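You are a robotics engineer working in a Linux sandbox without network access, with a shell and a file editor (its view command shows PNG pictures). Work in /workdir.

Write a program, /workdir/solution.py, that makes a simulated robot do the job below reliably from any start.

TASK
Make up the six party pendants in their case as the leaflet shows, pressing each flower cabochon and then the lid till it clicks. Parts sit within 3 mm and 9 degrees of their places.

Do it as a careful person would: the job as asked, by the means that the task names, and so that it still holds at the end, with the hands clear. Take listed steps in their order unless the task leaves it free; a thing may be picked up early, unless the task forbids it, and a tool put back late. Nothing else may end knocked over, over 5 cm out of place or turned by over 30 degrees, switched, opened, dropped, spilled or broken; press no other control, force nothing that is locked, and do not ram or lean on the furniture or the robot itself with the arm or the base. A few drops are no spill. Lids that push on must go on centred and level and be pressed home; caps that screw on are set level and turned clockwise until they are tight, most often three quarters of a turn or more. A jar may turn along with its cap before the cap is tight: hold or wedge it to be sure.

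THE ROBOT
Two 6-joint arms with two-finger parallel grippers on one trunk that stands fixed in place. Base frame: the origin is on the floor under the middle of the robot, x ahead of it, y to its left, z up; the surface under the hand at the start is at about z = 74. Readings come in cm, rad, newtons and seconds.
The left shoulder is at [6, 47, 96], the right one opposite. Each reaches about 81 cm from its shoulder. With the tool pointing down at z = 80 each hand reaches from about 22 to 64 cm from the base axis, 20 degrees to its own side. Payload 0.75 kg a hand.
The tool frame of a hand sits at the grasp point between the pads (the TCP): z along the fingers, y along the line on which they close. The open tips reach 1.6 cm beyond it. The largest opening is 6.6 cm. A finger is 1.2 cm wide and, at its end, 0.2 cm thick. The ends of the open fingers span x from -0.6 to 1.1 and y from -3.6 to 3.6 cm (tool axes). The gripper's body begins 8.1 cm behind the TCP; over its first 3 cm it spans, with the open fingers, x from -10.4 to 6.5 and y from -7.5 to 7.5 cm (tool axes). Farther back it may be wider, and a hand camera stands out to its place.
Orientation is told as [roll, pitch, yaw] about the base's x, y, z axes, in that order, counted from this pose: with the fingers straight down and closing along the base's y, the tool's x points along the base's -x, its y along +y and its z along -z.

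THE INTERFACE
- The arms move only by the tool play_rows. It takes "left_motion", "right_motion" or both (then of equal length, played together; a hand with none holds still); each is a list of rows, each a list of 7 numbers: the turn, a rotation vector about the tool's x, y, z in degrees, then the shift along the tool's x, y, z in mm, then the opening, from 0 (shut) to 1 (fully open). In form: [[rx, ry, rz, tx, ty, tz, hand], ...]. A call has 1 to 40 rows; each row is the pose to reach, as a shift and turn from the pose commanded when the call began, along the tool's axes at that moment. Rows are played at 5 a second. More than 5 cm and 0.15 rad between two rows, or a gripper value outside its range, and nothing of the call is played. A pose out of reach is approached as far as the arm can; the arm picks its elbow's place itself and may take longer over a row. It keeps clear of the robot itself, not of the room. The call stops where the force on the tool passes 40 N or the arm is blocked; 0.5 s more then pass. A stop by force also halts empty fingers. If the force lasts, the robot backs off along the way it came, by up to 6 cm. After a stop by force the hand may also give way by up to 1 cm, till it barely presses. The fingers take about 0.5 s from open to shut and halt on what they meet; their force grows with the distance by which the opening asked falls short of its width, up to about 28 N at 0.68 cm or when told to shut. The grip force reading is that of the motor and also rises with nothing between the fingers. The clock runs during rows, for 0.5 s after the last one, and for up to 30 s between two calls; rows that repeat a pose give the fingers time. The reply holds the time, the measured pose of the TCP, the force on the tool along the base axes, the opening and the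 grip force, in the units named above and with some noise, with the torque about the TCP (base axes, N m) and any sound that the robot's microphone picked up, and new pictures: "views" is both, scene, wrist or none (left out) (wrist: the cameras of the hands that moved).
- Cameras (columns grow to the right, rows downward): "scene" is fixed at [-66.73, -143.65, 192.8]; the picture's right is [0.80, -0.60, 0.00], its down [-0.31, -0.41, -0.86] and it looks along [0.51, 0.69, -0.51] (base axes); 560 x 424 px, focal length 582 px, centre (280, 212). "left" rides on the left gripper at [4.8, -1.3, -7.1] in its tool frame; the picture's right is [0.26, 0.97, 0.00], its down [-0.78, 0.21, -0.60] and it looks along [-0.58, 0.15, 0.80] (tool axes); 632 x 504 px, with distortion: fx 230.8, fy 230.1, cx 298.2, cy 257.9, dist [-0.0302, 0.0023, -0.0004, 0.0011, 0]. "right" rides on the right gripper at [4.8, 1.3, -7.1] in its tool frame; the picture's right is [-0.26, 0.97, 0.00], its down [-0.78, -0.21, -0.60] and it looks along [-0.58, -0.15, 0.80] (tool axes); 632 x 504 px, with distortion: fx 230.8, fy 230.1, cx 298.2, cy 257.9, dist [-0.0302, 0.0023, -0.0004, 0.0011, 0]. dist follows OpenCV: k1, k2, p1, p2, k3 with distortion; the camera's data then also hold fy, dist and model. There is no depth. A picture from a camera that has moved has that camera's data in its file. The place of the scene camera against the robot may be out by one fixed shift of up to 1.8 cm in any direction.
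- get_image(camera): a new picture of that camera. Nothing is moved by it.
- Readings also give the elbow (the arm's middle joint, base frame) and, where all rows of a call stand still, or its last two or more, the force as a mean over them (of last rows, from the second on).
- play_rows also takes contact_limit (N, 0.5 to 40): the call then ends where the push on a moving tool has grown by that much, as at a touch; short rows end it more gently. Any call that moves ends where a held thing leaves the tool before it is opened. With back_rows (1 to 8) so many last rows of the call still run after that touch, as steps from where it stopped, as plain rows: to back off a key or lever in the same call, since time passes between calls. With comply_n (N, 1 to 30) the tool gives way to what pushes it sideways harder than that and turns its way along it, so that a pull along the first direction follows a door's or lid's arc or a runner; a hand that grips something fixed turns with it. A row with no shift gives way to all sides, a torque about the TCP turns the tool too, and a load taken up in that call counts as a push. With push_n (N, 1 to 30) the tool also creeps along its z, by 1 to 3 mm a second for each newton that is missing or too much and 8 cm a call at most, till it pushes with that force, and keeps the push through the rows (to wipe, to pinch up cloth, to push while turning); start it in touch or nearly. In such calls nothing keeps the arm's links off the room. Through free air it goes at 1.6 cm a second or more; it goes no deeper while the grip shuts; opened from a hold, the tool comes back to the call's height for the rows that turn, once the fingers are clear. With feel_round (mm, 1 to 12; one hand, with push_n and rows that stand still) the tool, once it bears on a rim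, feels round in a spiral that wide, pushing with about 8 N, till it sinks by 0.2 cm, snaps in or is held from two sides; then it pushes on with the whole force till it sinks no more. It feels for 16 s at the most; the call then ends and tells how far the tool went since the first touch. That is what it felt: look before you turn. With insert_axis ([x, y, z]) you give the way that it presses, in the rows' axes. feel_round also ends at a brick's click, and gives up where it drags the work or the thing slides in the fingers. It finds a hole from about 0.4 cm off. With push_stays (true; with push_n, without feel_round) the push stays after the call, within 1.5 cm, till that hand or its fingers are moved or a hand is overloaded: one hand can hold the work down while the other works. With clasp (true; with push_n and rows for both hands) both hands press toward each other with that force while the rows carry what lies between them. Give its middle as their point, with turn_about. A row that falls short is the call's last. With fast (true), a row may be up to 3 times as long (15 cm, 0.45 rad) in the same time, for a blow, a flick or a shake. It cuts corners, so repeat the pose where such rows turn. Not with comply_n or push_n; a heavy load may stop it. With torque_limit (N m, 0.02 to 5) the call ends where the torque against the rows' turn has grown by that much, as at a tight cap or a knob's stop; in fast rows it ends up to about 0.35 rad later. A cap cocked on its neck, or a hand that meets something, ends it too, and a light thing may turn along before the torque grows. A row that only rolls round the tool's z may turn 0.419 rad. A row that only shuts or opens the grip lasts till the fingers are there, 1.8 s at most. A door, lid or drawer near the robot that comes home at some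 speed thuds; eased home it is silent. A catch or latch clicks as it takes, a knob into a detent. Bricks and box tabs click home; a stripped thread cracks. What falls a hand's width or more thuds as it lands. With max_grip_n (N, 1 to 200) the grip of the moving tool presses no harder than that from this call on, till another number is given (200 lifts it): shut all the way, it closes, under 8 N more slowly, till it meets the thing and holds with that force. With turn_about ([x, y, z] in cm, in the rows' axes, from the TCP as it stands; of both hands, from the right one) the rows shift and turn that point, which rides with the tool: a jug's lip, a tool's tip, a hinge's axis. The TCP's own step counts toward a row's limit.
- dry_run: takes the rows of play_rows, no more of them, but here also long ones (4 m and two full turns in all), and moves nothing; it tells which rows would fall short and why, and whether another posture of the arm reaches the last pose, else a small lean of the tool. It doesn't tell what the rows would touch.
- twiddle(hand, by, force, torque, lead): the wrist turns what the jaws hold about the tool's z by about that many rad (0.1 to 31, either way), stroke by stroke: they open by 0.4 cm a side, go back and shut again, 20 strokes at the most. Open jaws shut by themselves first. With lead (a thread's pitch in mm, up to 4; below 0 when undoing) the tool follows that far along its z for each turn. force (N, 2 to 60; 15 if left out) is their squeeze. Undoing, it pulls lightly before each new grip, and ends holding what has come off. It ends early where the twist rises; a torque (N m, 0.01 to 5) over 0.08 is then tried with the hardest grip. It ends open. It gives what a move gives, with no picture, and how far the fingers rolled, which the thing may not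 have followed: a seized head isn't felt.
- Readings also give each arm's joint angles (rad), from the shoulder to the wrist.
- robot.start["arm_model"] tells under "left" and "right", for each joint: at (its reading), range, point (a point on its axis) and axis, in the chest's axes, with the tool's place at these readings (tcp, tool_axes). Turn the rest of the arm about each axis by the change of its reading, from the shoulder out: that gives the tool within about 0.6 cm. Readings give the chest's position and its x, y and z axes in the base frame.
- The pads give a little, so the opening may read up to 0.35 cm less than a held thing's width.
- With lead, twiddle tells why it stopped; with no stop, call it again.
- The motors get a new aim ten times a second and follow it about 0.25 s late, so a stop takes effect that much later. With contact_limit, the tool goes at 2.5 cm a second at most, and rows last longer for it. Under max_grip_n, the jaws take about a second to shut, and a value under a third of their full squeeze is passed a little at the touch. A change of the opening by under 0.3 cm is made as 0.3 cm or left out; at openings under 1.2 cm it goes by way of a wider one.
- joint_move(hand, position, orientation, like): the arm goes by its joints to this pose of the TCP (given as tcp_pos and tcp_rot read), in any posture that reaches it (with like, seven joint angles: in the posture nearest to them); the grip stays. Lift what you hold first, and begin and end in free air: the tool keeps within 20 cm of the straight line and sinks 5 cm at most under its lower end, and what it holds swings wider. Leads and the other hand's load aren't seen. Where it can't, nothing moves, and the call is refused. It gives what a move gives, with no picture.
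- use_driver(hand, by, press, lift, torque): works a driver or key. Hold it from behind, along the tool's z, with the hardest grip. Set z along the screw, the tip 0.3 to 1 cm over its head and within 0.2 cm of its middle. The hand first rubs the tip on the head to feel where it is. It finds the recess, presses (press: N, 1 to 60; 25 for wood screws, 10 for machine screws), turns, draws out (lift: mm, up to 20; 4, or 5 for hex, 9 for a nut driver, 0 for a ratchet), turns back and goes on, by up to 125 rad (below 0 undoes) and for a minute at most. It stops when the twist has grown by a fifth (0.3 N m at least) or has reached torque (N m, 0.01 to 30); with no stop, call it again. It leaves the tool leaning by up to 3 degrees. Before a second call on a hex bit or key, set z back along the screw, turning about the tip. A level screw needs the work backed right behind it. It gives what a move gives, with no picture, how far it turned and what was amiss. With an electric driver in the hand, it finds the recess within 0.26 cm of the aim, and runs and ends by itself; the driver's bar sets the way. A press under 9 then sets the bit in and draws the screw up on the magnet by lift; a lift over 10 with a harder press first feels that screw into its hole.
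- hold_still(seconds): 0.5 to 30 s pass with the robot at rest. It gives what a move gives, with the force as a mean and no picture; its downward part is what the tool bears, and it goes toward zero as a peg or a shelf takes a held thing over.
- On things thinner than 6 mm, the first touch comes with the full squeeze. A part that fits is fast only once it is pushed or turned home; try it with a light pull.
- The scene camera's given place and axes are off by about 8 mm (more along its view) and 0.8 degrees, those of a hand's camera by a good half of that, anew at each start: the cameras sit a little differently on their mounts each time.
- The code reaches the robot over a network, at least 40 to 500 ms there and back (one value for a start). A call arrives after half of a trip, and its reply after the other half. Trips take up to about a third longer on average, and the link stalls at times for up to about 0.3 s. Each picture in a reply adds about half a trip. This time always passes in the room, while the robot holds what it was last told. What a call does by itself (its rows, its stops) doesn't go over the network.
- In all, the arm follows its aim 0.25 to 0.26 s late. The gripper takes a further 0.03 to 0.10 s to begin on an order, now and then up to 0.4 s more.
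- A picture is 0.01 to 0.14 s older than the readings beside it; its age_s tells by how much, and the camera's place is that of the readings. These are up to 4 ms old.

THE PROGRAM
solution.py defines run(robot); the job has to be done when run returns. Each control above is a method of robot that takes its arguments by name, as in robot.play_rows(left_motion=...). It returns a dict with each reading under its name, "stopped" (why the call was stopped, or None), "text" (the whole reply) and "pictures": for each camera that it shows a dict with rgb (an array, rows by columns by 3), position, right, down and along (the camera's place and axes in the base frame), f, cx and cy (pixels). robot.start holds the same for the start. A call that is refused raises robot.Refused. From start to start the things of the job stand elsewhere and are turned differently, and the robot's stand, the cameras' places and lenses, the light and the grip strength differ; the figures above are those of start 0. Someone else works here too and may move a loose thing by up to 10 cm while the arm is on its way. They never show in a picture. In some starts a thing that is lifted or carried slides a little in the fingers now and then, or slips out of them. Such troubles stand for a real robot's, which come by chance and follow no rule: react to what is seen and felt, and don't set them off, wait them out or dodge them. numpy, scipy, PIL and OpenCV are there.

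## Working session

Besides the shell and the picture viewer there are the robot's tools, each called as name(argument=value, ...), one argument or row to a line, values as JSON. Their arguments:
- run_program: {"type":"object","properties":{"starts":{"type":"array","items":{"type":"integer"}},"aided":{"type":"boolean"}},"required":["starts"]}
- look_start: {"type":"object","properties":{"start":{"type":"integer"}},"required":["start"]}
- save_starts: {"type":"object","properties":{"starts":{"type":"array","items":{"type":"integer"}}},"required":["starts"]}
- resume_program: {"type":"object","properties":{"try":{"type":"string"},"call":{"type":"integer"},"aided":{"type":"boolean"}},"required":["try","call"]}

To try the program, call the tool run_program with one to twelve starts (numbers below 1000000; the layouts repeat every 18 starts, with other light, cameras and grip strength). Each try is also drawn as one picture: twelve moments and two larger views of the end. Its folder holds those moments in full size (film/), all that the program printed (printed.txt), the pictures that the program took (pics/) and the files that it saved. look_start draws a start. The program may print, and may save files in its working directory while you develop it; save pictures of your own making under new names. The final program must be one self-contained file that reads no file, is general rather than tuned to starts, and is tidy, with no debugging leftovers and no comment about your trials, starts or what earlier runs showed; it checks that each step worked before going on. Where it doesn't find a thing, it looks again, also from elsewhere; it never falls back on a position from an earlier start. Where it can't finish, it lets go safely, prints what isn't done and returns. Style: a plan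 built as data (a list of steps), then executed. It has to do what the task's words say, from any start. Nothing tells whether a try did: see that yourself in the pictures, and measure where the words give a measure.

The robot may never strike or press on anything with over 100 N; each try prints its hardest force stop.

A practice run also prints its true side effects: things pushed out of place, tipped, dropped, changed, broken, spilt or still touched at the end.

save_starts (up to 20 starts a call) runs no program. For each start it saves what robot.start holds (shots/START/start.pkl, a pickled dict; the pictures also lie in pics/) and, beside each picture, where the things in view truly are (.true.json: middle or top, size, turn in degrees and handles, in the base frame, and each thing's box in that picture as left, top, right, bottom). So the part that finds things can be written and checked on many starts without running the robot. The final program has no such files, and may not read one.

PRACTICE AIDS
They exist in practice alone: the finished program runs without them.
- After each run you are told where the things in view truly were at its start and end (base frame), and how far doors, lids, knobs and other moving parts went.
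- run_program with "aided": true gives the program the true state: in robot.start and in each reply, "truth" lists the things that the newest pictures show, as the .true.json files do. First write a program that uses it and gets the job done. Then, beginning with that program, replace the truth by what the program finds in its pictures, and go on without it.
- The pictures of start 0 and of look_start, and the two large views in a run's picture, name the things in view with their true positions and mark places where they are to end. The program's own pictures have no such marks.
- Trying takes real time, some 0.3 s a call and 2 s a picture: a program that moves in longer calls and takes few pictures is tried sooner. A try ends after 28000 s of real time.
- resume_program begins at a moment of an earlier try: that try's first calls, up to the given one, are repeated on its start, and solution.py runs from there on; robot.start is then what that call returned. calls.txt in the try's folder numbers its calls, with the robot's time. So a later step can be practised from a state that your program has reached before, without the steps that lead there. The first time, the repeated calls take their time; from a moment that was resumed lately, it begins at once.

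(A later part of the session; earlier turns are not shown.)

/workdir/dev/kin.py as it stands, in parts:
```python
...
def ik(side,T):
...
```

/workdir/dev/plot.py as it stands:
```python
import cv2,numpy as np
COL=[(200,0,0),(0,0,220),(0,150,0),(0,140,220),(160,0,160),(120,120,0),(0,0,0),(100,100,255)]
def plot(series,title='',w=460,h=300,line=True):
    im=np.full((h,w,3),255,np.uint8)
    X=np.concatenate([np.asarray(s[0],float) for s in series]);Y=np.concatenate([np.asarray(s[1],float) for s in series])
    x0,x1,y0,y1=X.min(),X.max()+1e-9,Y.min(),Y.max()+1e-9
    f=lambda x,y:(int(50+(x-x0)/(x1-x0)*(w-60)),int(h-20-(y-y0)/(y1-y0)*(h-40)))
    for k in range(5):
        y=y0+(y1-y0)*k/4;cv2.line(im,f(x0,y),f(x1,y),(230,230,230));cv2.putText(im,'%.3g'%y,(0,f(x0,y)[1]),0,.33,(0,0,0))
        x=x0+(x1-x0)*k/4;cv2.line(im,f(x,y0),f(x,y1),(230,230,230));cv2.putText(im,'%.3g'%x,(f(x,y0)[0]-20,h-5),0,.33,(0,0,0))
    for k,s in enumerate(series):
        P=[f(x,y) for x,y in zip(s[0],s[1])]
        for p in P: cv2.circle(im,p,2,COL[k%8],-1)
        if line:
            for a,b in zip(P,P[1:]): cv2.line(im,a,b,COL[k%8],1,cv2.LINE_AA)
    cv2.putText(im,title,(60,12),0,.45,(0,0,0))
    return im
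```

View /workdir/pics/a.png

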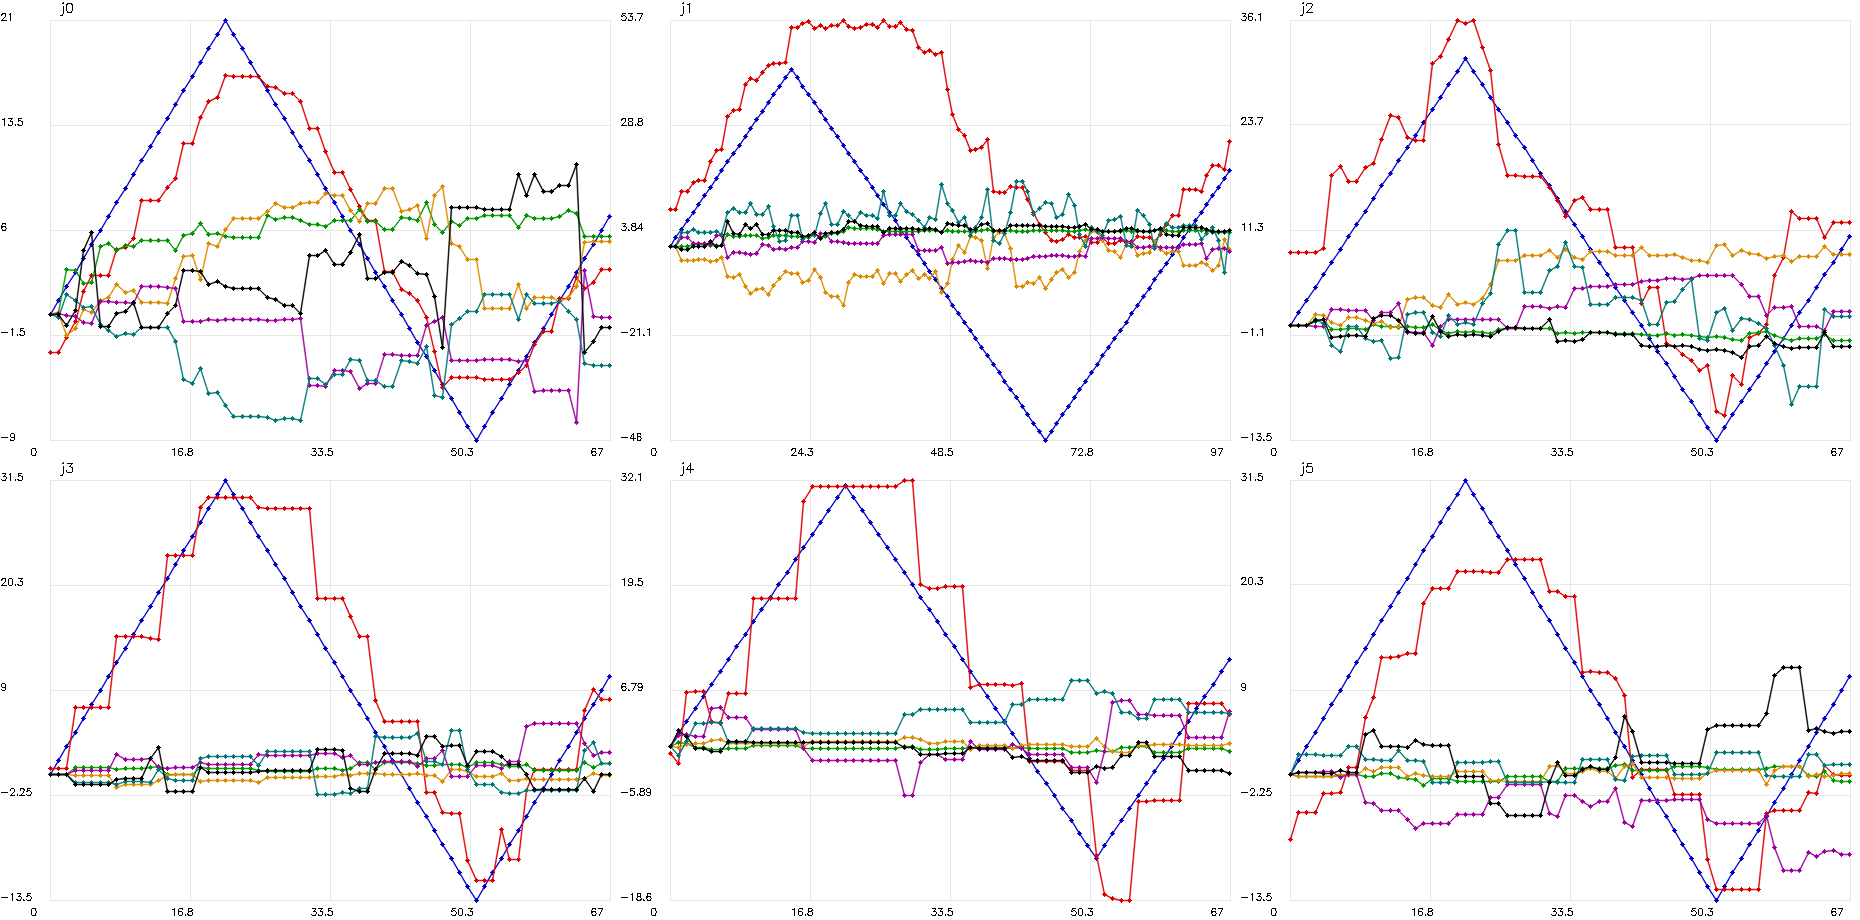

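```bash
cd /workdir; cat > dev/k7.py <<'EOF'
import pickle,sys
sys.path.insert(0,'dev')
from kin import *
np.set_printoptions(precision=2,suppress=True,linewidth=190)
log=pickle.load(open('runs/007_start6/log.pkl','rb'))['log']
side='left'
for j,sl in ((4,slice(4,40)),(1,slice(22,42))):
  E=[e for e in log if e['kind']=='j%d'%j]
  q0=ik(side,E[0]['C'])
  for e in E[sl]:
    r=e['rep'];qq=np.array(r[side+'_joint angles'])[[0,1,3,4,5,6]]*[-1,1,1,-1,1,-1]
    print('%.1f'%((ik(side,e['C'])-q0)[j]*1000),((qq-q0)*1000).round().astype(int),r['left_tcp_pos'],r['left_tcp_rot'],r['left_elbow'],r['left_force'],r['t'])
EOF
python3 dev/k7.py
```

```text
6.0 [-2 17  4  0  6 -2] [49.4, 15.18, 81.46] [0.014, -0.038, -0.595] [26.4, 31.89, 113.01] [-1.4, 2.0, 1.3] 292.0
7.5 [-2 17  8  0  3 -2] [49.36, 15.19, 81.35] [0.014, -0.038, -0.595] [26.4, 31.89, 113.01] [8.0, -5.5, 1.8] 292.9
9.0 [-2 17 10  0  3 -2] [49.36, 15.19, 81.34] [0.014, -0.038, -0.595] [26.4, 31.89, 113.01] [-0.5, 1.0, 1.2] 293.8
10.5 [-2 17  8 -1  6 -2] [49.32, 15.18, 81.4] [0.012, -0.036, -0.595] [26.4, 31.89, 113.01] [-11.6, 7.8, 0.0] 294.8
12.0 [-2 17  8 -1  6 -2] [49.32, 15.18, 81.4] [0.012, -0.036, -0.595] [26.4, 31.89, 113.01] [-2.3, 1.8, 1.3] 295.7
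13.5 [-2 17  8 -1  6 -2] [49.32, 15.18, 81.4] [0.012, -0.036, -0.595] [26.4, 31.89, 113.01] [-2.1, 0.8, 0.0] 296.6
15.0 [-2 17  6 -1 18 -2] [49.2, 15.33, 81.43] [0.014, -0.026, -0.595] [26.4, 31.89, 113.01] [-13.3, 9.4, -0.6] 297.6
16.5 [-2 17  6 -1 18 -2] [49.2, 15.33, 81.43] [0.014, -0.026, -0.595] [26.4, 31.89, 113.01] [-9.0, 6.2, 0.2] 298.5
18.0 [-2 17  6 -1 18 -2] [49.2, 15.33, 81.43] [0.014, -0.026, -0.595] [26.4, 31.89, 113.01] [-7.3, 3.7, 0.5] 299.4
19.5 [-2 17  4 -1 18 -2] [49.2, 15.33, 81.43] [0.014, -0.026, -0.595] [26.4, 31.89, 113.01] [-1.3, 0.3, 0.7] 300.3
21.0 [-2 17  4 -1 18 -2] [49.2, 15.33, 81.43] [0.014, -0.026, -0.595] [26.4, 31.89, 113.01] [-0.6, -0.4, -0.2] 301.3
22.5 [-2 17  4 -1 18 -2] [49.2, 15.33, 81.43] [0.014, -0.026, -0.595] [26.4, 31.89, 113.01] [5.3, -5.2, 1.2] 302.2
24.0 [-2 17  3 -1 31 -2] [49.06, 15.4, 81.51] [0.014, -0.017, -0.595] [26.4, 31.89, 113.01] [-13.0, 10.2, 0.6] 303.2
25.5 [-2 17  3 -1 31 -2] [49.06, 15.4, 81.52] [0.014, -0.016, -0.595] [26.4, 31.89, 113.01] [-9.9, 7.9, 1.1] 304.1
27.0 [-2 17  3 -1 31 -2] [49.06, 15.4, 81.52] [0.014, -0.016, -0.595] [26.4, 31.89, 113.01] [-10.1, 7.4, 0.6] 305.0
28.5 [-2 17  3 -1 31 -2] [49.06, 15.4, 81.52] [0.014, -0.016, -0.595] [26.4, 31.89, 113.01] [-10.2, 8.1, 0.5] 306.0
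30.0 [-2 17  3 -1 31 -2] [49.06, 15.4, 81.52] [0.014, -0.016, -0.595] [26.4, 31.89, 113.01] [-0.2, 1.0, 3.0] 306.9
31.5 [-2 17  3 -1 31 -2] [49.06, 15.4, 81.52] [0.014, -0.016, -0.595] [26.4, 31.89, 113.01] [6.0, -4.6, 2.7] 307.8
30.0 [-2 17  3 -1 31 -2] [49.06, 15.4, 81.52] [0.014, -0.016, -0.595] [26.4, 31.89, 113.01] [-1.8, 1.1, 1.4] 308.8
28.5 [-2 17  3 -1 31 -2] [49.06, 15.4, 81.52] [0.014, -0.016, -0.595] [26.4, 31.89, 113.01] [-1.7, 1.9, 1.1] 309.7
27.0 [-2 17  3 -1 31 -2] [49.06, 15.4, 81.52] [0.014, -0.016, -0.595] [26.4, 31.89, 113.01] [-10.3, 7.5, 0.3] 310.6
25.5 [-2 17  3 -1 31 -2] [49.06, 15.4, 81.52] [0.014, -0.016, -0.595] [26.4, 31.89, 113.01] [-10.8, 7.8, 1.5] 311.6
24.0 [-2 17  3 -1 31 -2] [49.06, 15.4, 81.52] [0.014, -0.016, -0.595] [26.4, 31.89, 113.01] [-10.7, 7.7, 0.5] 312.5
22.5 [-2 17  3 -1 31 -2] [49.06, 15.4, 81.52] [0.014, -0.016, -0.595] [26.4, 31.89, 113.01] [-10.2, 9.0, 0.5] 313.4
21.0 [-2 17 -1  0 31 -2] [49.18, 15.38, 81.61] [0.016, -0.019, -0.595] [26.4, 31.89, 113.01] [-8.6, 6.5, 1.2] 314.4
19.5 [-2 17 -1  0 31 -2] [49.18, 15.38, 81.61] [0.016, -0.019, -0.595] [26.4, 31.89, 113.01] [-9.7, 6.9, 1.0] 315.4
18.0 [-2 17  3  0 18 -2] [49.28, 15.29, 81.52] [0.016, -0.028, -0.595] [26.4, 31.89, 113.01] [5.7, -3.8, 3.3] 316.3
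16.5 [-2 17  3  0 18 -2] [49.27, 15.3, 81.52] [0.016, -0.028, -0.595] [26.4, 31.89, 113.01] [-7.7, 6.6, 0.5] 317.3
15.0 [-2 17  3  0 18 -2] [49.27, 15.3, 81.52] [0.016, -0.028, -0.595] [26.4, 31.89, 113.01] [-8.1, 6.2, 0.5] 318.3
13.5 [-2 17  3  0 18 -2] [49.28, 15.3, 81.52] [0.016, -0.028, -0.595] [26.4, 31.89, 113.01] [-9.4, 5.9, 0.5] 319.2
12.0 [-2 17  3  0 18 -2] [49.28, 15.3, 81.52] [0.016, -0.028, -0.595] [26.4, 31.89, 113.01] [-8.1, 7.0, 0.7] 320.1
10.5 [-2 17  3  0 18 -2] [49.28, 15.3, 81.52] [0.016, -0.028, -0.595] [26.4, 31.89, 113.01] [-8.8, 5.8, 1.5] 321.1
9.0 [-2 17  3  0 10 -2] [49.42, 15.17, 81.52] [0.014, -0.039, -0.595] [26.4, 31.89, 113.01] [4.6, -3.6, 2.2] 322.0
7.5 [-2 17  3  0 10 -2] [49.43, 15.16, 81.52] [0.014, -0.039, -0.595] [26.4, 31.89, 113.01] [5.8, -3.9, 1.7] 322.9
6.0 [-2 17  3  0  8 -2] [49.43, 15.16, 81.52] [0.014, -0.039, -0.595] [26.4, 31.89, 113.01] [-9.4, 6.9, 0.3] 323.8
4.5 [-2 17  3  0  8 -2] [49.43, 15.16, 81.52] [0.014, -0.039, -0.595] [26.4, 31.89, 113.01] [-8.3, 6.5, 1.9] 324.7
40.0 [-2 52  4  2  1  0] [49.5, 14.84, 80.92] [0.004, -0.04, -0.593] [26.6, 31.7, 112.61] [-14.1, 10.9, 1.4] 89.8
38.0 [-2 54  2  4 -2  0] [49.64, 14.75, 80.94] [0.005, -0.047, -0.593] [26.6, 31.7, 112.61] [4.9, -3.4, 3.1] 90.7
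36.0 [-2 54  4  4 -4  0] [49.61, 14.78, 80.89] [0.005, -0.045, -0.593] [26.6, 31.7, 112.61] [-7.1, 6.3, 0.6] 91.6
34.0 [-2 54  4  4 -1  0] [49.58, 14.84, 80.91] [0.005, -0.044, -0.593] [26.6, 31.7, 112.61] [-7.8, 6.2, 1.3] 92.5
32.0 [-2 54  4  4  1  0] [49.54, 14.88, 80.92] [0.007, -0.04, -0.593] [26.6, 31.7, 112.61] [-11.8, 8.0, -0.8] 93.5
30.0 [-2 52 -3  4  6  0] [49.61, 14.84, 81.06] [0.007, -0.042, -0.594] [26.6, 31.7, 112.61] [-12.5, 9.5, -0.8] 94.4
28.0 [-2 54 -3  4  1  0] [49.7, 14.77, 81.05] [0.005, -0.047, -0.593] [26.6, 31.7, 112.61] [7.1, -5.2, 2.4] 95.3
26.0 [-2 52 -3  4  1  0] [49.7, 14.77, 81.05] [0.005, -0.047, -0.593] [26.6, 31.7, 112.61] [5.6, -6.6, 0.9] 96.3
24.0 [ 0 52 -3  4  3  0] [49.71, 14.8, 81.05] [0.005, -0.045, -0.593] [26.7, 31.7, 112.6] [-1.9, -0.7, -2.1] 97.2
22.0 [ 0 54  1  4  3  0] [49.63, 14.91, 80.97] [0.005, -0.042, -0.594] [26.7, 31.7, 112.6] [11.0, -8.1, 0.0] 98.1
20.0 [ 0 52  2  4  1  0] [49.61, 14.92, 80.94] [0.005, -0.042, -0.594] [26.7, 31.7, 112.6] [-0.1, 0.5, -3.1] 99.1
18.0 [ 0 52  2  4  5  0] [49.58, 14.94, 80.94] [0.005, -0.04, -0.593] [26.7, 31.7, 112.6] [0.6, 0.6, -3.6] 100.0
16.0 [ 0 52  4  4  1  0] [49.58, 14.93, 80.9] [0.005, -0.04, -0.593] [26.7, 31.7, 112.6] [10.8, -8.5, -2.9] 101.1
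14.0 [ 0 52  4  4  1  0] [49.58, 14.93, 80.9] [0.005, -0.04, -0.593] [26.7, 31.7, 112.6] [9.1, -6.9, -4.0] 102.0
12.0 [ 0 52  4  4  3  0] [49.56, 14.94, 80.9] [0.005, -0.04, -0.593] [26.7, 31.7, 112.6] [0.1, 0.2, -4.6] 102.9
10.0 [ 0 52  4  4  6  0] [49.52, 14.98, 80.89] [0.007, -0.035, -0.593] [26.7, 31.7, 112.6] [-2.9, 2.7, -5.7] 103.9
8.0 [ 0 52  2  4  3  0] [49.57, 14.94, 80.91] [0.007, -0.04, -0.594] [26.7, 31.7, 112.6] [14.3, -9.9, -4.1] 104.8
6.0 [ 0 52  4  4  3  0] [49.57, 14.94, 80.91] [0.007, -0.04, -0.594] [26.7, 31.7, 112.6] [3.8, -2.3, -6.2] 105.7
4.0 [ 0 52  4  4  5  0] [49.56, 14.95, 80.91] [0.007, -0.038, -0.594] [26.7, 31.7, 112.6] [3.4, -1.3, -6.5] 106.7
2.0 [ 0 52  2  4  5  0] [49.57, 14.94, 80.96] [0.007, -0.04, -0.594] [26.62, 31.71, 112.6] [11.2, -7.4, -6.1] 107.6
```

```bash
cd /workdir; ls; ls dev runs; cat dev/kin.py; cat dev/base.py
```

```text
dev
pics
runs
shots
solution.py
start0
dev:
G.pkl
__pycache__
base.py
calib_data.pkl
cam.py
f1.py
f2.py
f3.py
f4.py
f5.py
geo.py
k1.py
k2.py
k3.py
k4.py
k5.py
k6.py
k7.py
kin.py
mont.py
plot.py
v1.py
v2.py
v3.py
views.pkl

runs:
002_start1
003_start1
004_start0
004_start2
005_start2
005_start6
006_start6
007_start6
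import numpy as np
from scipy.spatial.transform import Rotation as Rot
R0=np.diag([-1.,1,-1])
def Rx(a): c,s=np.cos(a),np.sin(a); return np.array([[1,0,0],[0,c,-s],[0,s,c]])
def Ry(a): c,s=np.cos(a),np.sin(a); return np.array([[c,0,s],[0,1,0],[-s,0,c]])
def Rz(a): c,s=np.cos(a),np.sin(a); return np.array([[c,-s,0],[s,c,0],[0,0,1]])
def rpy2R(r): return Rot.from_euler('xyz',r).as_matrix()@R0
def R2rpy(R): return Rot.from_matrix(R@R0).as_euler('xyz')
def pose(R=np.eye(3),p=(0,0,0)):
    T=np.eye(4);T[:3,:3]=R;T[:3,3]=p;return T
def inv(T): return pose(T[:3,:3].T,-T[:3,:3].T@T[:3,3])
def rv(R): return Rot.from_matrix(R[:3,:3]).as_rotvec()
def ex(w): return Rot.from_rotvec(w).as_matrix()
L1,L2,L3,BEND=30.585,30.0,20.0,0.19595
SH={'left':np.array([6.,47,96]),'right':np.array([6.,-47,96])}
def fk(side,q,full=False):
    R1=Rz(q[0]); R2=R1@Ry(q[1]+BEND); e=SH[side]+R2[:,2]*L1
    R3=R1@Ry(q[1]+q[2]); w=e+R3[:,2]*L2
    R4=R3@Rz(q[3]); R5=R4@Ry(q[4]); R6=R5@Rz(q[5]); p=w+R6[:,2]*L3
    T=pose(R6,p)
    if not full: return T
    ax=np.array([[0,0,1.],R1[:,1],R1[:,1],R3[:,2],R4[:,1],R6[:,2]])
    pt=np.array([SH[side],SH[side],e,w,w,w])
    return T,np.vstack([np.cross(ax,p-pt).T,ax.T])
def ik(side,T):
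    R=T[:3,:3]; d=T[:3,3]-R[:,2]*L3-SH[side]
    q1=np.arctan2(d[1],d[0]); h=np.hypot(d[0],d[1]); D=np.hypot(h,d[2])
    c=(D*D-L1*L1-L2*L2)/(2*L1*L2)
    if abs(c)>1: return None
    b=np.arccos(c); u=np.arctan2(h,d[2])-np.arctan2(L2*np.sin(b),L1+L2*np.cos(b))
    q2=u-BEND; q3=b+BEND
    M=(Rz(q1)@Ry(q2+q3)).T@R
    return np.array([q1,q2,q3,np.arctan2(M[1,2],M[0,2]),np.arccos(np.clip(M[2,2],-1,1)),np.arctan2(M[2,1],-M[2,0])])
def read(rep,side): return pose(rpy2R(rep[side+'_tcp_rot']),rep[side+'_tcp_pos'])
import sys,pickle
sys.path.insert(0,'/workdir/dev')
from kin import *
np.set_printoptions(precision=3,suppress=True,linewidth=150)
LOG=[]
class Arm:
    def __init__(s,robot,side):
        s.r=robot; s.side=side; s.rep=robot.start; s.g=1.0
        s.T=read(s.rep,side); s.C=s.T.copy()
    def note(s,rep,kind):
        s.rep=rep; s.T=read(rep,s.side)
        LOG.append(dict(side=s.side,kind=kind,C=s.C.copy(),g=s.g,rep=rep))
        return rep
    def sync(s,T):
        rep=s.r.joint_move(hand=s.side,position=list(T[:3,3]),orientation=list(R2rpy(T[:3,:3])))
        s.C=T.copy(); return s.note(rep,'jm')
    def rows(s,Ts,g=None,views=None,kind='go',**kw):
        g=s.g if g is None else g
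        rows=[]
        for T in Ts:
            D=inv(s.C)@T; rows.append([*np.degrees(rv(D)),*(10*D[:3,3]),g])
        a={s.side+'_motion':rows}
        if views: a['views']=views
        rep=s.r.play_rows(**a,**kw); s.C=Ts[-1].copy(); s.g=g
        if rep['stopped']: print('STOP',rep['text'])
        return s.note(rep,kind)
    def goq(s,q,hold=1,**kw):
        q0=ik(s.side,s.C); n=1
        while True:
            Ts=[fk(s.side,q0+(q-q0)*k/n) for k in range(n+1)]
            if all(np.linalg.norm(a[:3,3]-b[:3,3])<4.5 and np.linalg.norm(rv(inv(a)@b))<0.14 for a,b in zip(Ts,Ts[1:])): break
            n+=1
        Ts=Ts[1:]+[Ts[-1]]*hold
        while len(Ts)>18:
            s.rows(Ts[:14],kind='via'); Ts=Ts[14:]
        return s.rows(Ts,**kw)
    def go(s,T,**kw):
        q=ik(s.side,T); assert q is not None
        return s.goq(q,**kw)
def tool(p,yaw=0,pitch=0): return pose(Rz(yaw)@Ry(pitch)@R0,p)
def dump(robot): pickle.dump(dict(start=robot.start,log=LOG),open('log.pkl','wb'))
def okq(q):
    return q is not None and q[2]>0.5 and abs(q[3])<2.9 and 0.25<q[4]<2.1 and abs(q[5])<2.9 and q[1]<1.18
def tilted(side,p,yaw,t):
    d=np.array(p[:2])-SH[side][:2]; d=d/np.linalg.norm(d)
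    return pose(ex(-t*np.array([-d[1],d[0],0]))@Rz(yaw)@R0,p)
```

```bash
cd /workdir; cat dev/cam.py; cat dev/geo.py; cat dev/mont.py
```

```text
import numpy as np,cv2
from kin import *
def campose(c):
    R=np.array([c['right'],c['down'],c['along']],float).T
    u,_,v=np.linalg.svd(R); return pose(u@v,c['position'])
def proj(c,P):
    """camera-frame points -> pixels"""
    x=P[...,0]/P[...,2];y=P[...,1]/P[...,2]
    k1,k2,p1,p2,k3=c.get('dist',[0]*5);r=x*x+y*y;d=1+r*(k1+r*(k2+r*k3))
    return np.stack([c['f']*(x*d+2*p1*x*y+p2*(r+2*x*x))+c['cx'],c.get('fy',c['f'])*(y*d+p1*(r+2*y*y)+2*p2*x*y)+c['cy']],-1)
def xf(T,P): return P@T[:3,:3].T+T[:3,3]
def ortho(c,T,c0,half,z,res,img=None,F=np.eye(4)):
    """top view: x up, y left"""
    hx,hy=half
    xs=c0[0]+hx-np.arange(int(2*hx*res))/res; ys=c0[1]+hy-np.arange(int(2*hy*res))/res
    X,Y=np.meshgrid(xs,ys,indexing='ij');P=xf(inv(T)@F,np.stack([X,Y,np.full_like(X,z)],-1))
    uv=proj(c,P).astype(np.float32); uv[(P[...,2]<0.5)|(np.hypot(P[...,0],P[...,1])>2.3*P[...,2])]=-10
    return cv2.remap(c['rgb'][...,::-1].copy() if img is None else img,uv[...,0],uv[...,1],cv2.INTER_CUBIC)
import numpy as np,cv2
from cam import *
SHAPES=['round','square','teardrop','hexagon','oval','triangle']
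COLOURS=['red','yellow','blue','pink','purple','green']
def support(name,G,a):
    """outline points with outward normal angle a (x toward the loop)"""
    n=np.stack([np.cos(a),np.sin(a)],-1)
    if name=='oval':
        ab=np.array([G['ov_a'],G['ov_b']]);v=n*ab;return ab*v/np.linalg.norm(v,axis=-1,keepdims=True)
    if name=='round': C=np.array([[0,0,G['ro_r']]])
    if name=='square': h=G['sq_h']-G['sq_r'];C=np.array([[i*h,j*h,G['sq_r']] for i in(1,-1) for j in(1,-1)])
    if name=='teardrop': C=np.array([[-G['td_l']+G['td_r'],0,G['td_r']],[G['td_l']-G['td_t'],0,G['td_t']]])
    if name=='hexagon': R=(G['hx_h']-G['hx_r'])/np.cos(np.pi/6);C=np.array([[R*np.cos(k*np.pi/3),R*np.sin(k*np.pi/3),G['hx_r']] for k in range(6)])
    if name=='triangle': r=G['tr_r'];C=np.array([[G['tr_l']-r,0,r],[-G['tr_l']+r,G['tr_w']-r,r],[-G['tr_l']+r,-G['tr_w']+r,r]])
    k=np.argmax(n@C[:,:2].T+C[:,2],-1);return C[k,:2]+n*C[k,2:]
def resample(P,N,n):
    P=np.vstack([P,P[:1]]);N=np.vstack([N,N[:1]]);s=np.r_[0,np.cumsum(np.linalg.norm(np.diff(P,axis=0),axis=1))]
    t=(np.arange(n)+.5)*s[-1]/n;f=lambda A:np.stack([np.interp(t,s,A[:,i]) for i in(0,1)],-1)
    N=f(N);return f(P),N/np.linalg.norm(N,axis=1,keepdims=True)
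ANG=(np.arange(360)+.5)*np.pi/180
NRM=np.stack([np.cos(ANG),np.sin(ANG)],-1)
def outline(name,G,off,n): return resample(support(name,G,ANG)+NRM*off,NRM,n)
def rect(hx,hy,r,n): return resample(np.sign(NRM)*[hx-r,hy-r]+NRM*r,NRM,n)
def tip(name,G): return support(name,G,np.zeros(1))[0,0]
def up(P,z): return np.c_[P,np.broadcast_to(z,len(P))]
G0=dict(ro_r=1.35,sq_h=1.25,sq_r=.4,td_l=1.5,td_r=1.2,td_t=.25,hx_h=1.3,hx_r=.3,ov_a=1.5,ov_b=1.1,tr_l=1.4,tr_w=1.55,tr_r=.42,
 rec=.35,notch_r=.47,notch_x=.5,ins_x=2.65,ins_y=17.2,ins_z=1.35,flo_z=.95,base_z=.7,base_x=2.95,base_y=17.5,base_b=0.,brd_x=14.9,brd_y=33.9,brd_c=-3.5,
 **{f'y{k}':14-5.6*k for k in range(6)},**{f'x{k}':-.3 for k in range(6)})
def case_model(G,eye,board=True):
    """points, outward (dark->bright) normals, channel"""
    Ps=[];Ns=[];Ch=[];V=[]
    def add(P,N,z,ch,vis=True):
        Ps.append(up(P,z));Ns.append(up(N,0));Ch.append(np.full(len(P),ch));V.append(np.broadcast_to(vis,len(P)))
    facing=lambda P,N:((eye[:2]-P)*N).sum(1)>0
    for k,s in enumerate(SHAPES):
        c=np.array([G[f'x{k}'],G[f'y{k}']]);P,N=outline(s,G,G['rec'],48)
        nx=tip(s,G)+G['notch_x']
        a=np.linspace(-1.3,1.3,7);Nn=np.stack([np.cos(a),np.sin(a)],-1)
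        vis=np.r_[~((P[:,0]>0)&(abs(P[:,1])<.6)),np.ones(7,bool)]
        P=np.vstack([P,Nn*G['notch_r']+[nx,0]])+c;N=-np.vstack([N,Nn])
        add(P,N,np.where(facing(P,N),G['flo_z'],G['ins_z']),0,vis)
    P,N=rect(G['ins_x'],G['ins_y'],.2,200);add(P,N,np.where(facing(P,N),G['base_z'],G['ins_z']),0)
    if board:
        P,N=rect(G['brd_x'],G['brd_y'],.01,300);add(P+[G['brd_c'],0],-N,0,1)
    return np.vstack(Ps),np.vstack(Ns),np.concatenate(Ch),np.concatenate(V)
def feats(c):
    f=cv2.GaussianBlur(c['rgb'].astype(np.float32),(0,0),.6)
    return [f.mean(2),(f[...,1]+f[...,2]-2*f[...,0])*.5]
def edge_geom(c,T,P,N):
    Q=xf(T,P);uv=proj(c,Q);t=np.cross([0,0,1.],N)
    d=proj(c,xf(T,P+t*.01))-uv;n=np.stack([d[:,1],-d[:,0]],-1);n/=np.linalg.norm(n,axis=1,keepdims=True)+1e-12
    n*=np.sign(((proj(c,xf(T,P+N*.01))-uv)*n).sum(1))[:,None]
    h,w=c['rgb'].shape[:2]
    ok=(Q[:,2]>1)&(np.hypot(Q[:,0],Q[:,1])<2.2*Q[:,2])&(uv[:,0]>3)&(uv[:,0]<w-4)&(uv[:,1]>3)&(uv[:,1]<h-4)
    return uv,n,ok
def samp(F,uv): return cv2.remap(F,uv[...,0].astype(np.float32),uv[...,1].astype(np.float32),cv2.INTER_LINEAR,borderMode=cv2.BORDER_REPLICATE)
def search(F,uv,n,ch,R):
    d=np.arange(-R-1,R+1.1,.5);t=n[:,::-1]*[1,-1];prof=np.zeros((len(uv),len(d)))
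    for k,f in enumerate(F):
        m=ch==k
        if m.any(): prof[m]=sum(samp(f,uv[m,None]+n[m,None]*d[:,None]+o*t[m,None]) for o in(-1,0,1))/3
    g=prof[:,2:]-prof[:,:-2];d=d[1:-1]
    pk=np.zeros_like(g);pk[:,1:-1]=np.where((g[:,1:-1]>=g[:,2:])&(g[:,1:-1]>g[:,:-2]),g[:,1:-1],0)
    k=np.clip(np.argmax(np.minimum(pk,12)*np.exp(-.5*(d/R)**2)+.02*pk,1),1,len(d)-2);i=np.arange(len(k))
    a,b,cc=g[i,k-1],g[i,k],g[i,k+1]
    return d[k]+.25*np.clip((a-cc)/np.minimum(a-2*b+cc,-1e-6),-1,1),pk[i,k]
def step(T,x): return pose(ex(x[3:]),x[:3])@T
def fit_cam(c,F,T,G,free,radii=(8,6,4,3,2,2)):
    for R in radii:
        P,N,ch,vis=case_model(G,inv(T)[:3,3]);uv,n,ok=edge_geom(c,T,P,N);ok&=vis
        ok[ok]&=samp(free,uv[ok][:,None])[:,0]>.5
        idx=np.flatnonzero(ok);d,s=search(F,uv[idx],n[idx],ch[idx],R);good=s>3
        tot=len(idx);idx=idx[good];m=uv[idx]+n[idx]*d[good,None];n=n[idx];P=P[idx]
        for it in range(3):
            r=lambda T:((proj(c,xf(T,P))-m)*n).sum(1);r0=r(T)
            J=np.stack([(r(step(T,e*1e-5))-r0)/1e-5 for e in np.eye(6)],1);w=1/(1+(r0/(R*.25))**2)
            H=J.T@(J*w[:,None]);T=step(T,-np.linalg.solve(H+np.diag([1,1,1,100,100,100]),J.T@(w*r0)))
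    return T,idx,m,n,r(T),tot,H
def coarse(c,F,T,G,free):
    g=[(cv2.Sobel(b,-1,1,0)/8,cv2.Sobel(b,-1,0,1)/8) for b in [cv2.GaussianBlur(f,(0,0),2) for f in F]]
    best=(-1,T)
    P,N,ch,vis=case_model(G,inv(T)[:3,3])
    for rz in (-.06,-.03,0,.03,.06):
      for tz in (-.8,0,.8):
        T1=step(T,[0,0,tz,0,0,rz]);uv,n,ok=edge_geom(c,T1,P,N);ok&=vis;ok[1::2]=False
        a=np.arange(-.14,.141,.014);Ws=np.stack(np.meshgrid(a,a,[0]),-1).reshape(-1,3)
        Q=np.einsum('wij,pj->wpi',ex(Ws),xf(T1,P[ok]));U=proj(c,Q);sc=0
        fr=samp(free,U)*(U[...,0]>0)*(U[...,0]<631)*(U[...,1]>0)*(U[...,1]<503)
        for k in(0,1):
            m=ch[ok]==k
            if m.any(): sc=sc+(np.clip(samp(g[k][0],U[:,m])*n[ok][m,0]+samp(g[k][1],U[:,m])*n[ok][m,1],-3,3)*fr[:,m]).sum(1)
        j=np.argmax(sc)
        if sc[j]>best[0]: best=(sc[j],step(T1,np.r_[0,0,0,Ws[j]]))
    return best[1]
def draw(c,T,P,vis=None,im=None,col=(0,0,255),s=2):
    if im is None: im=cv2.resize(c['rgb'][...,::-1],None,fx=s,fy=s,interpolation=cv2.INTER_CUBIC)
    Q=xf(T,P);uv=proj(c,Q);ok=(Q[:,2]>.5)&(np.hypot(Q[:,0],Q[:,1])<2.2*Q[:,2])
    if vis is not None: ok&=vis
    for u in uv[ok]: cv2.circle(im,(int(((u[0]+.5)*s-.5)*16),int(((u[1]+.5)*s-.5)*16)),10,col,-1,cv2.LINE_AA,4)
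    return im
import sys,cv2,numpy as np
def mont(ims,out,cols=3,scale=1.0,labels=None):
    ims=[cv2.resize(i,None,fx=scale,fy=scale,interpolation=cv2.INTER_CUBIC if scale>1 else cv2.INTER_AREA) if scale!=1 else i.copy() for i in ims]
    h=max(i.shape[0] for i in ims); w=max(i.shape[1] for i in ims)
    rows=(len(ims)+cols-1)//cols
    M=np.zeros((rows*h,cols*w,3),np.uint8)
    for k,i in enumerate(ims):
        if labels: cv2.putText(i,str(labels[k]),(3,14),0,0.45,(0,0,255),1)
        M[k//cols*h:k//cols*h+i.shape[0],k%cols*w:k%cols*w+i.shape[1]]=i
    cv2.imwrite(out,M)
if __name__=='__main__':
    mont([cv2.imread(f) for f in sys.argv[4:]],sys.argv[1],int(sys.argv[2]),float(sys.argv[3]),[f.split('/')[-1] for f in sys.argv[4:]])
```

View /workdir/start0/pics/000_scene.png

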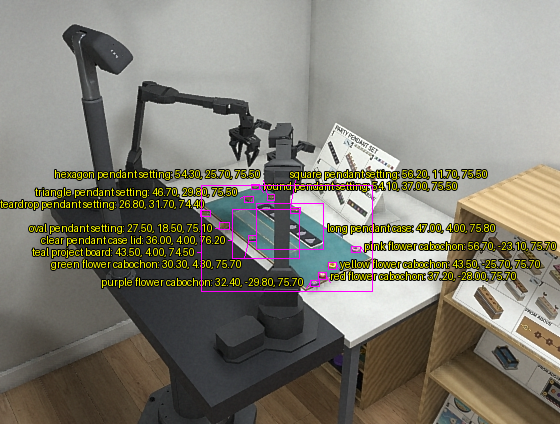

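View /workdir/start0/pics/000_left.png

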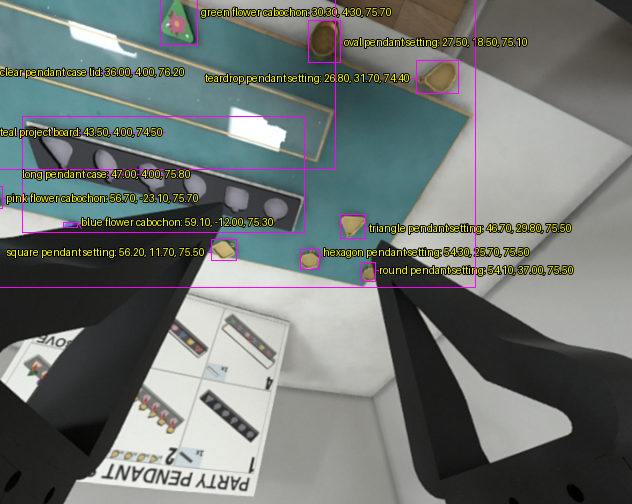

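```bash
cd /workdir; cat dev/f4.py; echo ------; cat dev/f5.py; echo -----; python3 -c "
import json;d=json.load(open('shots/0/pics/'+sorted(__import__('os').listdir('shots/0/pics'))[0]));print(d)"; ls shots/0 shots/0/pics; cat shots/0/pics/*scene.true.json | head -c 5000
```

```text
import pickle,sys
sys.path.insert(0,'dev')
from geo import *
from plot import plot
from mont import mont
from scipy.optimize import least_squares
exec(open('dev/f3.py').read().split("views=pickle.load(open('dev/views.pkl','rb'))")[1].split('data={}')[0])
np.set_printoptions(precision=3,suppress=True,linewidth=170)
data=pickle.load(open('dev/calib_data.pkl','rb'))
ims=[]
for (run,side),(Q,W,X) in data.items():
    Gr=np.array([grav(side,q) for q in Q])
    def dq(x):
        B=pose(p=SH[side])@pose(ex(x[9:12]),x[6:9])@pose(p=-SH[side])
        return np.array([ik(side,B@w@inv(pose(ex(x[3:6]),x[:3])@X))-q for q,w in zip(Q,W)])
    def res(x):
        d=dq(x);return ((d-d.mean(0))*[3,3,2,1,.2,1]).ravel()
    s=least_squares(lambda x:np.r_[res(x),x*np.r_[[.001]*3,[.1]*3,[.003]*3,[.5]*3]],np.zeros(12));d=dq(s.x)
    print(s.x,d.mean(0),d.std(0))
    for j,x in [(0,Q[:,0]),(1,Gr[:,1]),(2,Gr[:,2]),(3,Gr[:,3]),(4,Gr[:,4]),(5,Q[:,5])]: ims.append(plot([(x,d[:,j])],f'{run} {side} {j}',310,250,False))
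mont(ims,'pics/a.png',6)
------
import pickle,sys
sys.path.insert(0,'dev')
from geo import *
from scipy.optimize import least_squares
exec(open('dev/f3.py').read().split("views=pickle.load(open('dev/views.pkl','rb'))")[1].split('data={}')[0])
np.set_printoptions(precision=3,suppress=True,linewidth=190)
views=pickle.load(open('dev/views.pkl','rb'));G=pickle.load(open('dev/G.pkl','rb'))
data=pickle.load(open('dev/calib_data.pkl','rb'))
out={}
for (run,side),(_,_,X) in data.items():
    V=[v for v in views if v['run']==run and v['side']==side and v['inl']>.75*v['tot'] and v['inl']>150]
    Q=np.array([ik(side,campose(v['c'])@inv(X)) for v in V]);Gr=np.array([grav(side,q) for q in Q])
    Gr-=Gr.mean(0)
    # noise: vision + 0.2mm/1mrad
    Ls=[np.linalg.cholesky(np.linalg.inv(np.linalg.inv(v['H'])*.7**2+np.diag([.015]*3+[.001]*3)**2)).T for v in V]
    def cam(x,q,g,mode):
        dq=x[:6].copy()
        if 'g' in mode: dq+=x[12:18]*g
        if 'q' in mode: dq+=x[24:30]*(q-Q.mean(0))
        C=fk(side,q+dq)@pose(ex(x[9:12]),x[6:9])@X
        if 'b' in mode: C=pose(p=SH[side])@pose(ex(x[21:24]*('r' in mode)),x[18:21])@pose(p=-SH[side])@C
        C[:3,3]-=[47,4,75.1]
        if 's' in mode: C[:3,3]*=1+x[30]
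        return C
    def res(x,mode):
        D=[v['T']@cam(x,q,g,mode) for v,q,g in zip(V,Q,Gr)]
        return np.array([np.r_[d[:3,3],rv(d)] for d in D]),D
    for mode in ['','b','bs','brs','bgs','bqs']:
        f=lambda x:np.r_[np.einsum('nij,nj->ni',Ls,res(x,mode)[0]).ravel(),x/np.r_[[.05]*6,[.6]*3,[.01]*3,[.01]*6,[.5]*3,[.01]*3,[.01]*6,.01]]
        s=least_squares(f,np.zeros(31),loss='soft_l1',x_scale='jac');r,D=res(s.x,mode)
        e=np.array([xf(d,np.array([0,-2,10.]))-[0,-2,10] for d in D])
        print(run,side,len(V),mode,'%.0f'%s.cost,np.median(abs(e),0)*1.48,np.median(abs(r[:,3:]),0)*1.48,'' if mode!='bs' else (s.x[:12],s.x[18:21],s.x[30:]),s.x[12:18] if 'g' in mode else '',s.x[24:30] if 'q' in mode else '')
        if mode=='bgs': out[run,side]=(s.x,X,Gr)
-----
{'position': [32.68, 17.29, 107.2], 'right': [-0.2545, 0.9669, 0.0124], 'down': [0.7834, 0.1986, 0.589], 'along': [0.5671, 0.1596, -0.808], 'f': 230.8, 'cx': 298.2, 'cy': 257.9, 'fy': 230.1, 'dist': [-0.0302, 0.0023, -0.0004, 0.0011, 0], 'model': 'radial', 'age_s': 0.024}
shots/0:
pics
start.pkl

shots/0/pics:
000_left.json
000_left.png
000_left.true.json
000_right.json
000_right.png
000_right.true.json
000_scene.json
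000_scene.png
000_scene.true.json
{"time_s": 0.0, "things": [{"name": "round pendant setting", "centre": [54.1, 37.0, 75.5], "size": [3.2, 3.8, 0.8], "yaw": 122.0, "tilt": 0, "foot_top_z": [75.1, 75.9], "box": [251, 184, 259, 189]}, {"name": "square pendant setting", "centre": [56.2, 11.7, 75.5], "size": [3.0, 3.6, 0.8], "yaw": 45.0, "tilt": 0, "foot_top_z": [75.1, 75.9], "box": [290, 207, 300, 213]}, {"name": "teardrop pendant setting", "centre": [26.8, 31.7, 74.4], "size": [2.9, 4.1, 0.8], "yaw": -157.0, "tilt": 0, "foot_top_z": [74.0, 74.8], "box": [200, 210, 210, 216]}, {"name": "hexagon pendant setting", "centre": [54.3, 25.7, 75.5], "size": [3.1, 4.0, 0.8], "yaw": 94.0, "tilt": 0, "foot_top_z": [75.1, 75.9], "box": [267, 194, 274, 200]}, {"name": "oval pendant setting", "centre": [27.5, 18.5, 75.1], "size": [2.7, 4.1, 0.8], "yaw": 72.0, "tilt": 25, "foot_top_z": [73.7, 76.4], "box": [219, 222, 229, 229]}, {"name": "triangle pendant setting", "centre": [46.7, 29.8, 75.5], "size": [3.6, 3.9, 0.8], "yaw": -78.0, "tilt": 0, "foot_top_z": [75.1, 75.9], "box": [244, 196, 253, 202]}, {"name": "red flower cabochon", "centre": [37.2, -28.0, 75.7], "size": [2.7, 2.7, 1.1], "yaw": 127.0, "tilt": 0, "foot_top_z": [75.1, 76.2], "box": [318, 272, 326, 279]}, {"name": "yellow flower cabochon", "centre": [43.5, -25.7, 75.7], "size": [2.5, 2.5, 1.1], "yaw": 31.0, "tilt": 0, "foot_top_z": [75.1, 76.2], "box": [328, 262, 336, 269]}, {"name": "blue flower cabochon", "centre": [59.1, -12.0, 75.3], "size": [2.4, 3.0, 1.1], "yaw": 71.0, "tilt": 41, "foot_top_z": [73.7, 77.0]}, {"name": "pink flower cabochon", "centre": [56.7, -23.1, 75.7], "size": [2.6, 2.9, 1.1], "yaw": 108.0, "tilt": 0, "foot_top_z": [75.1, 76.2], "box": [351, 246, 360, 252]}, {"name": "purple flower cabochon", "centre":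 [32.4, -29.8, 75.7], "size": [2.2, 3.0, 1.1], "yaw": 88.0, "tilt": 0, "foot_top_z": [75.1, 76.2], "box": [310, 280, 319, 286]}, {"name": "green flower cabochon", "centre": [30.3, 4.3, 75.7], "size": [3.1, 2.8, 1.1], "yaw": 89.0, "tilt": 0, "foot_top_z": [75.1, 76.2], "box": [248, 235, 256, 241]}, {"name": "clear pendant case lid", "centre": [36.0, 4.0, 76.2], "size": [35.0, 5.9, 2.2], "yaw": -90.0, "tilt": 0, "foot_top_z": [75.1, 77.3], "box": [232, 209, 299, 257]}, {"name": "long pendant case", "centre": [47.0, 4.0, 75.8], "size": [35.0, 5.9, 1.4], "yaw": -90.0, "tilt": 0, "foot_top_z": [75.1, 76.4], "box": [256, 203, 323, 249]}, {"name": "teal project board", "centre": [43.5, 4.0, 74.5], "size": [68.0, 30.0, 1.1], "yaw": -90.0, "tilt": 0, "foot_top_z": [74.0, 75.1], "box": [201, 185, 372, 291]}]}
```

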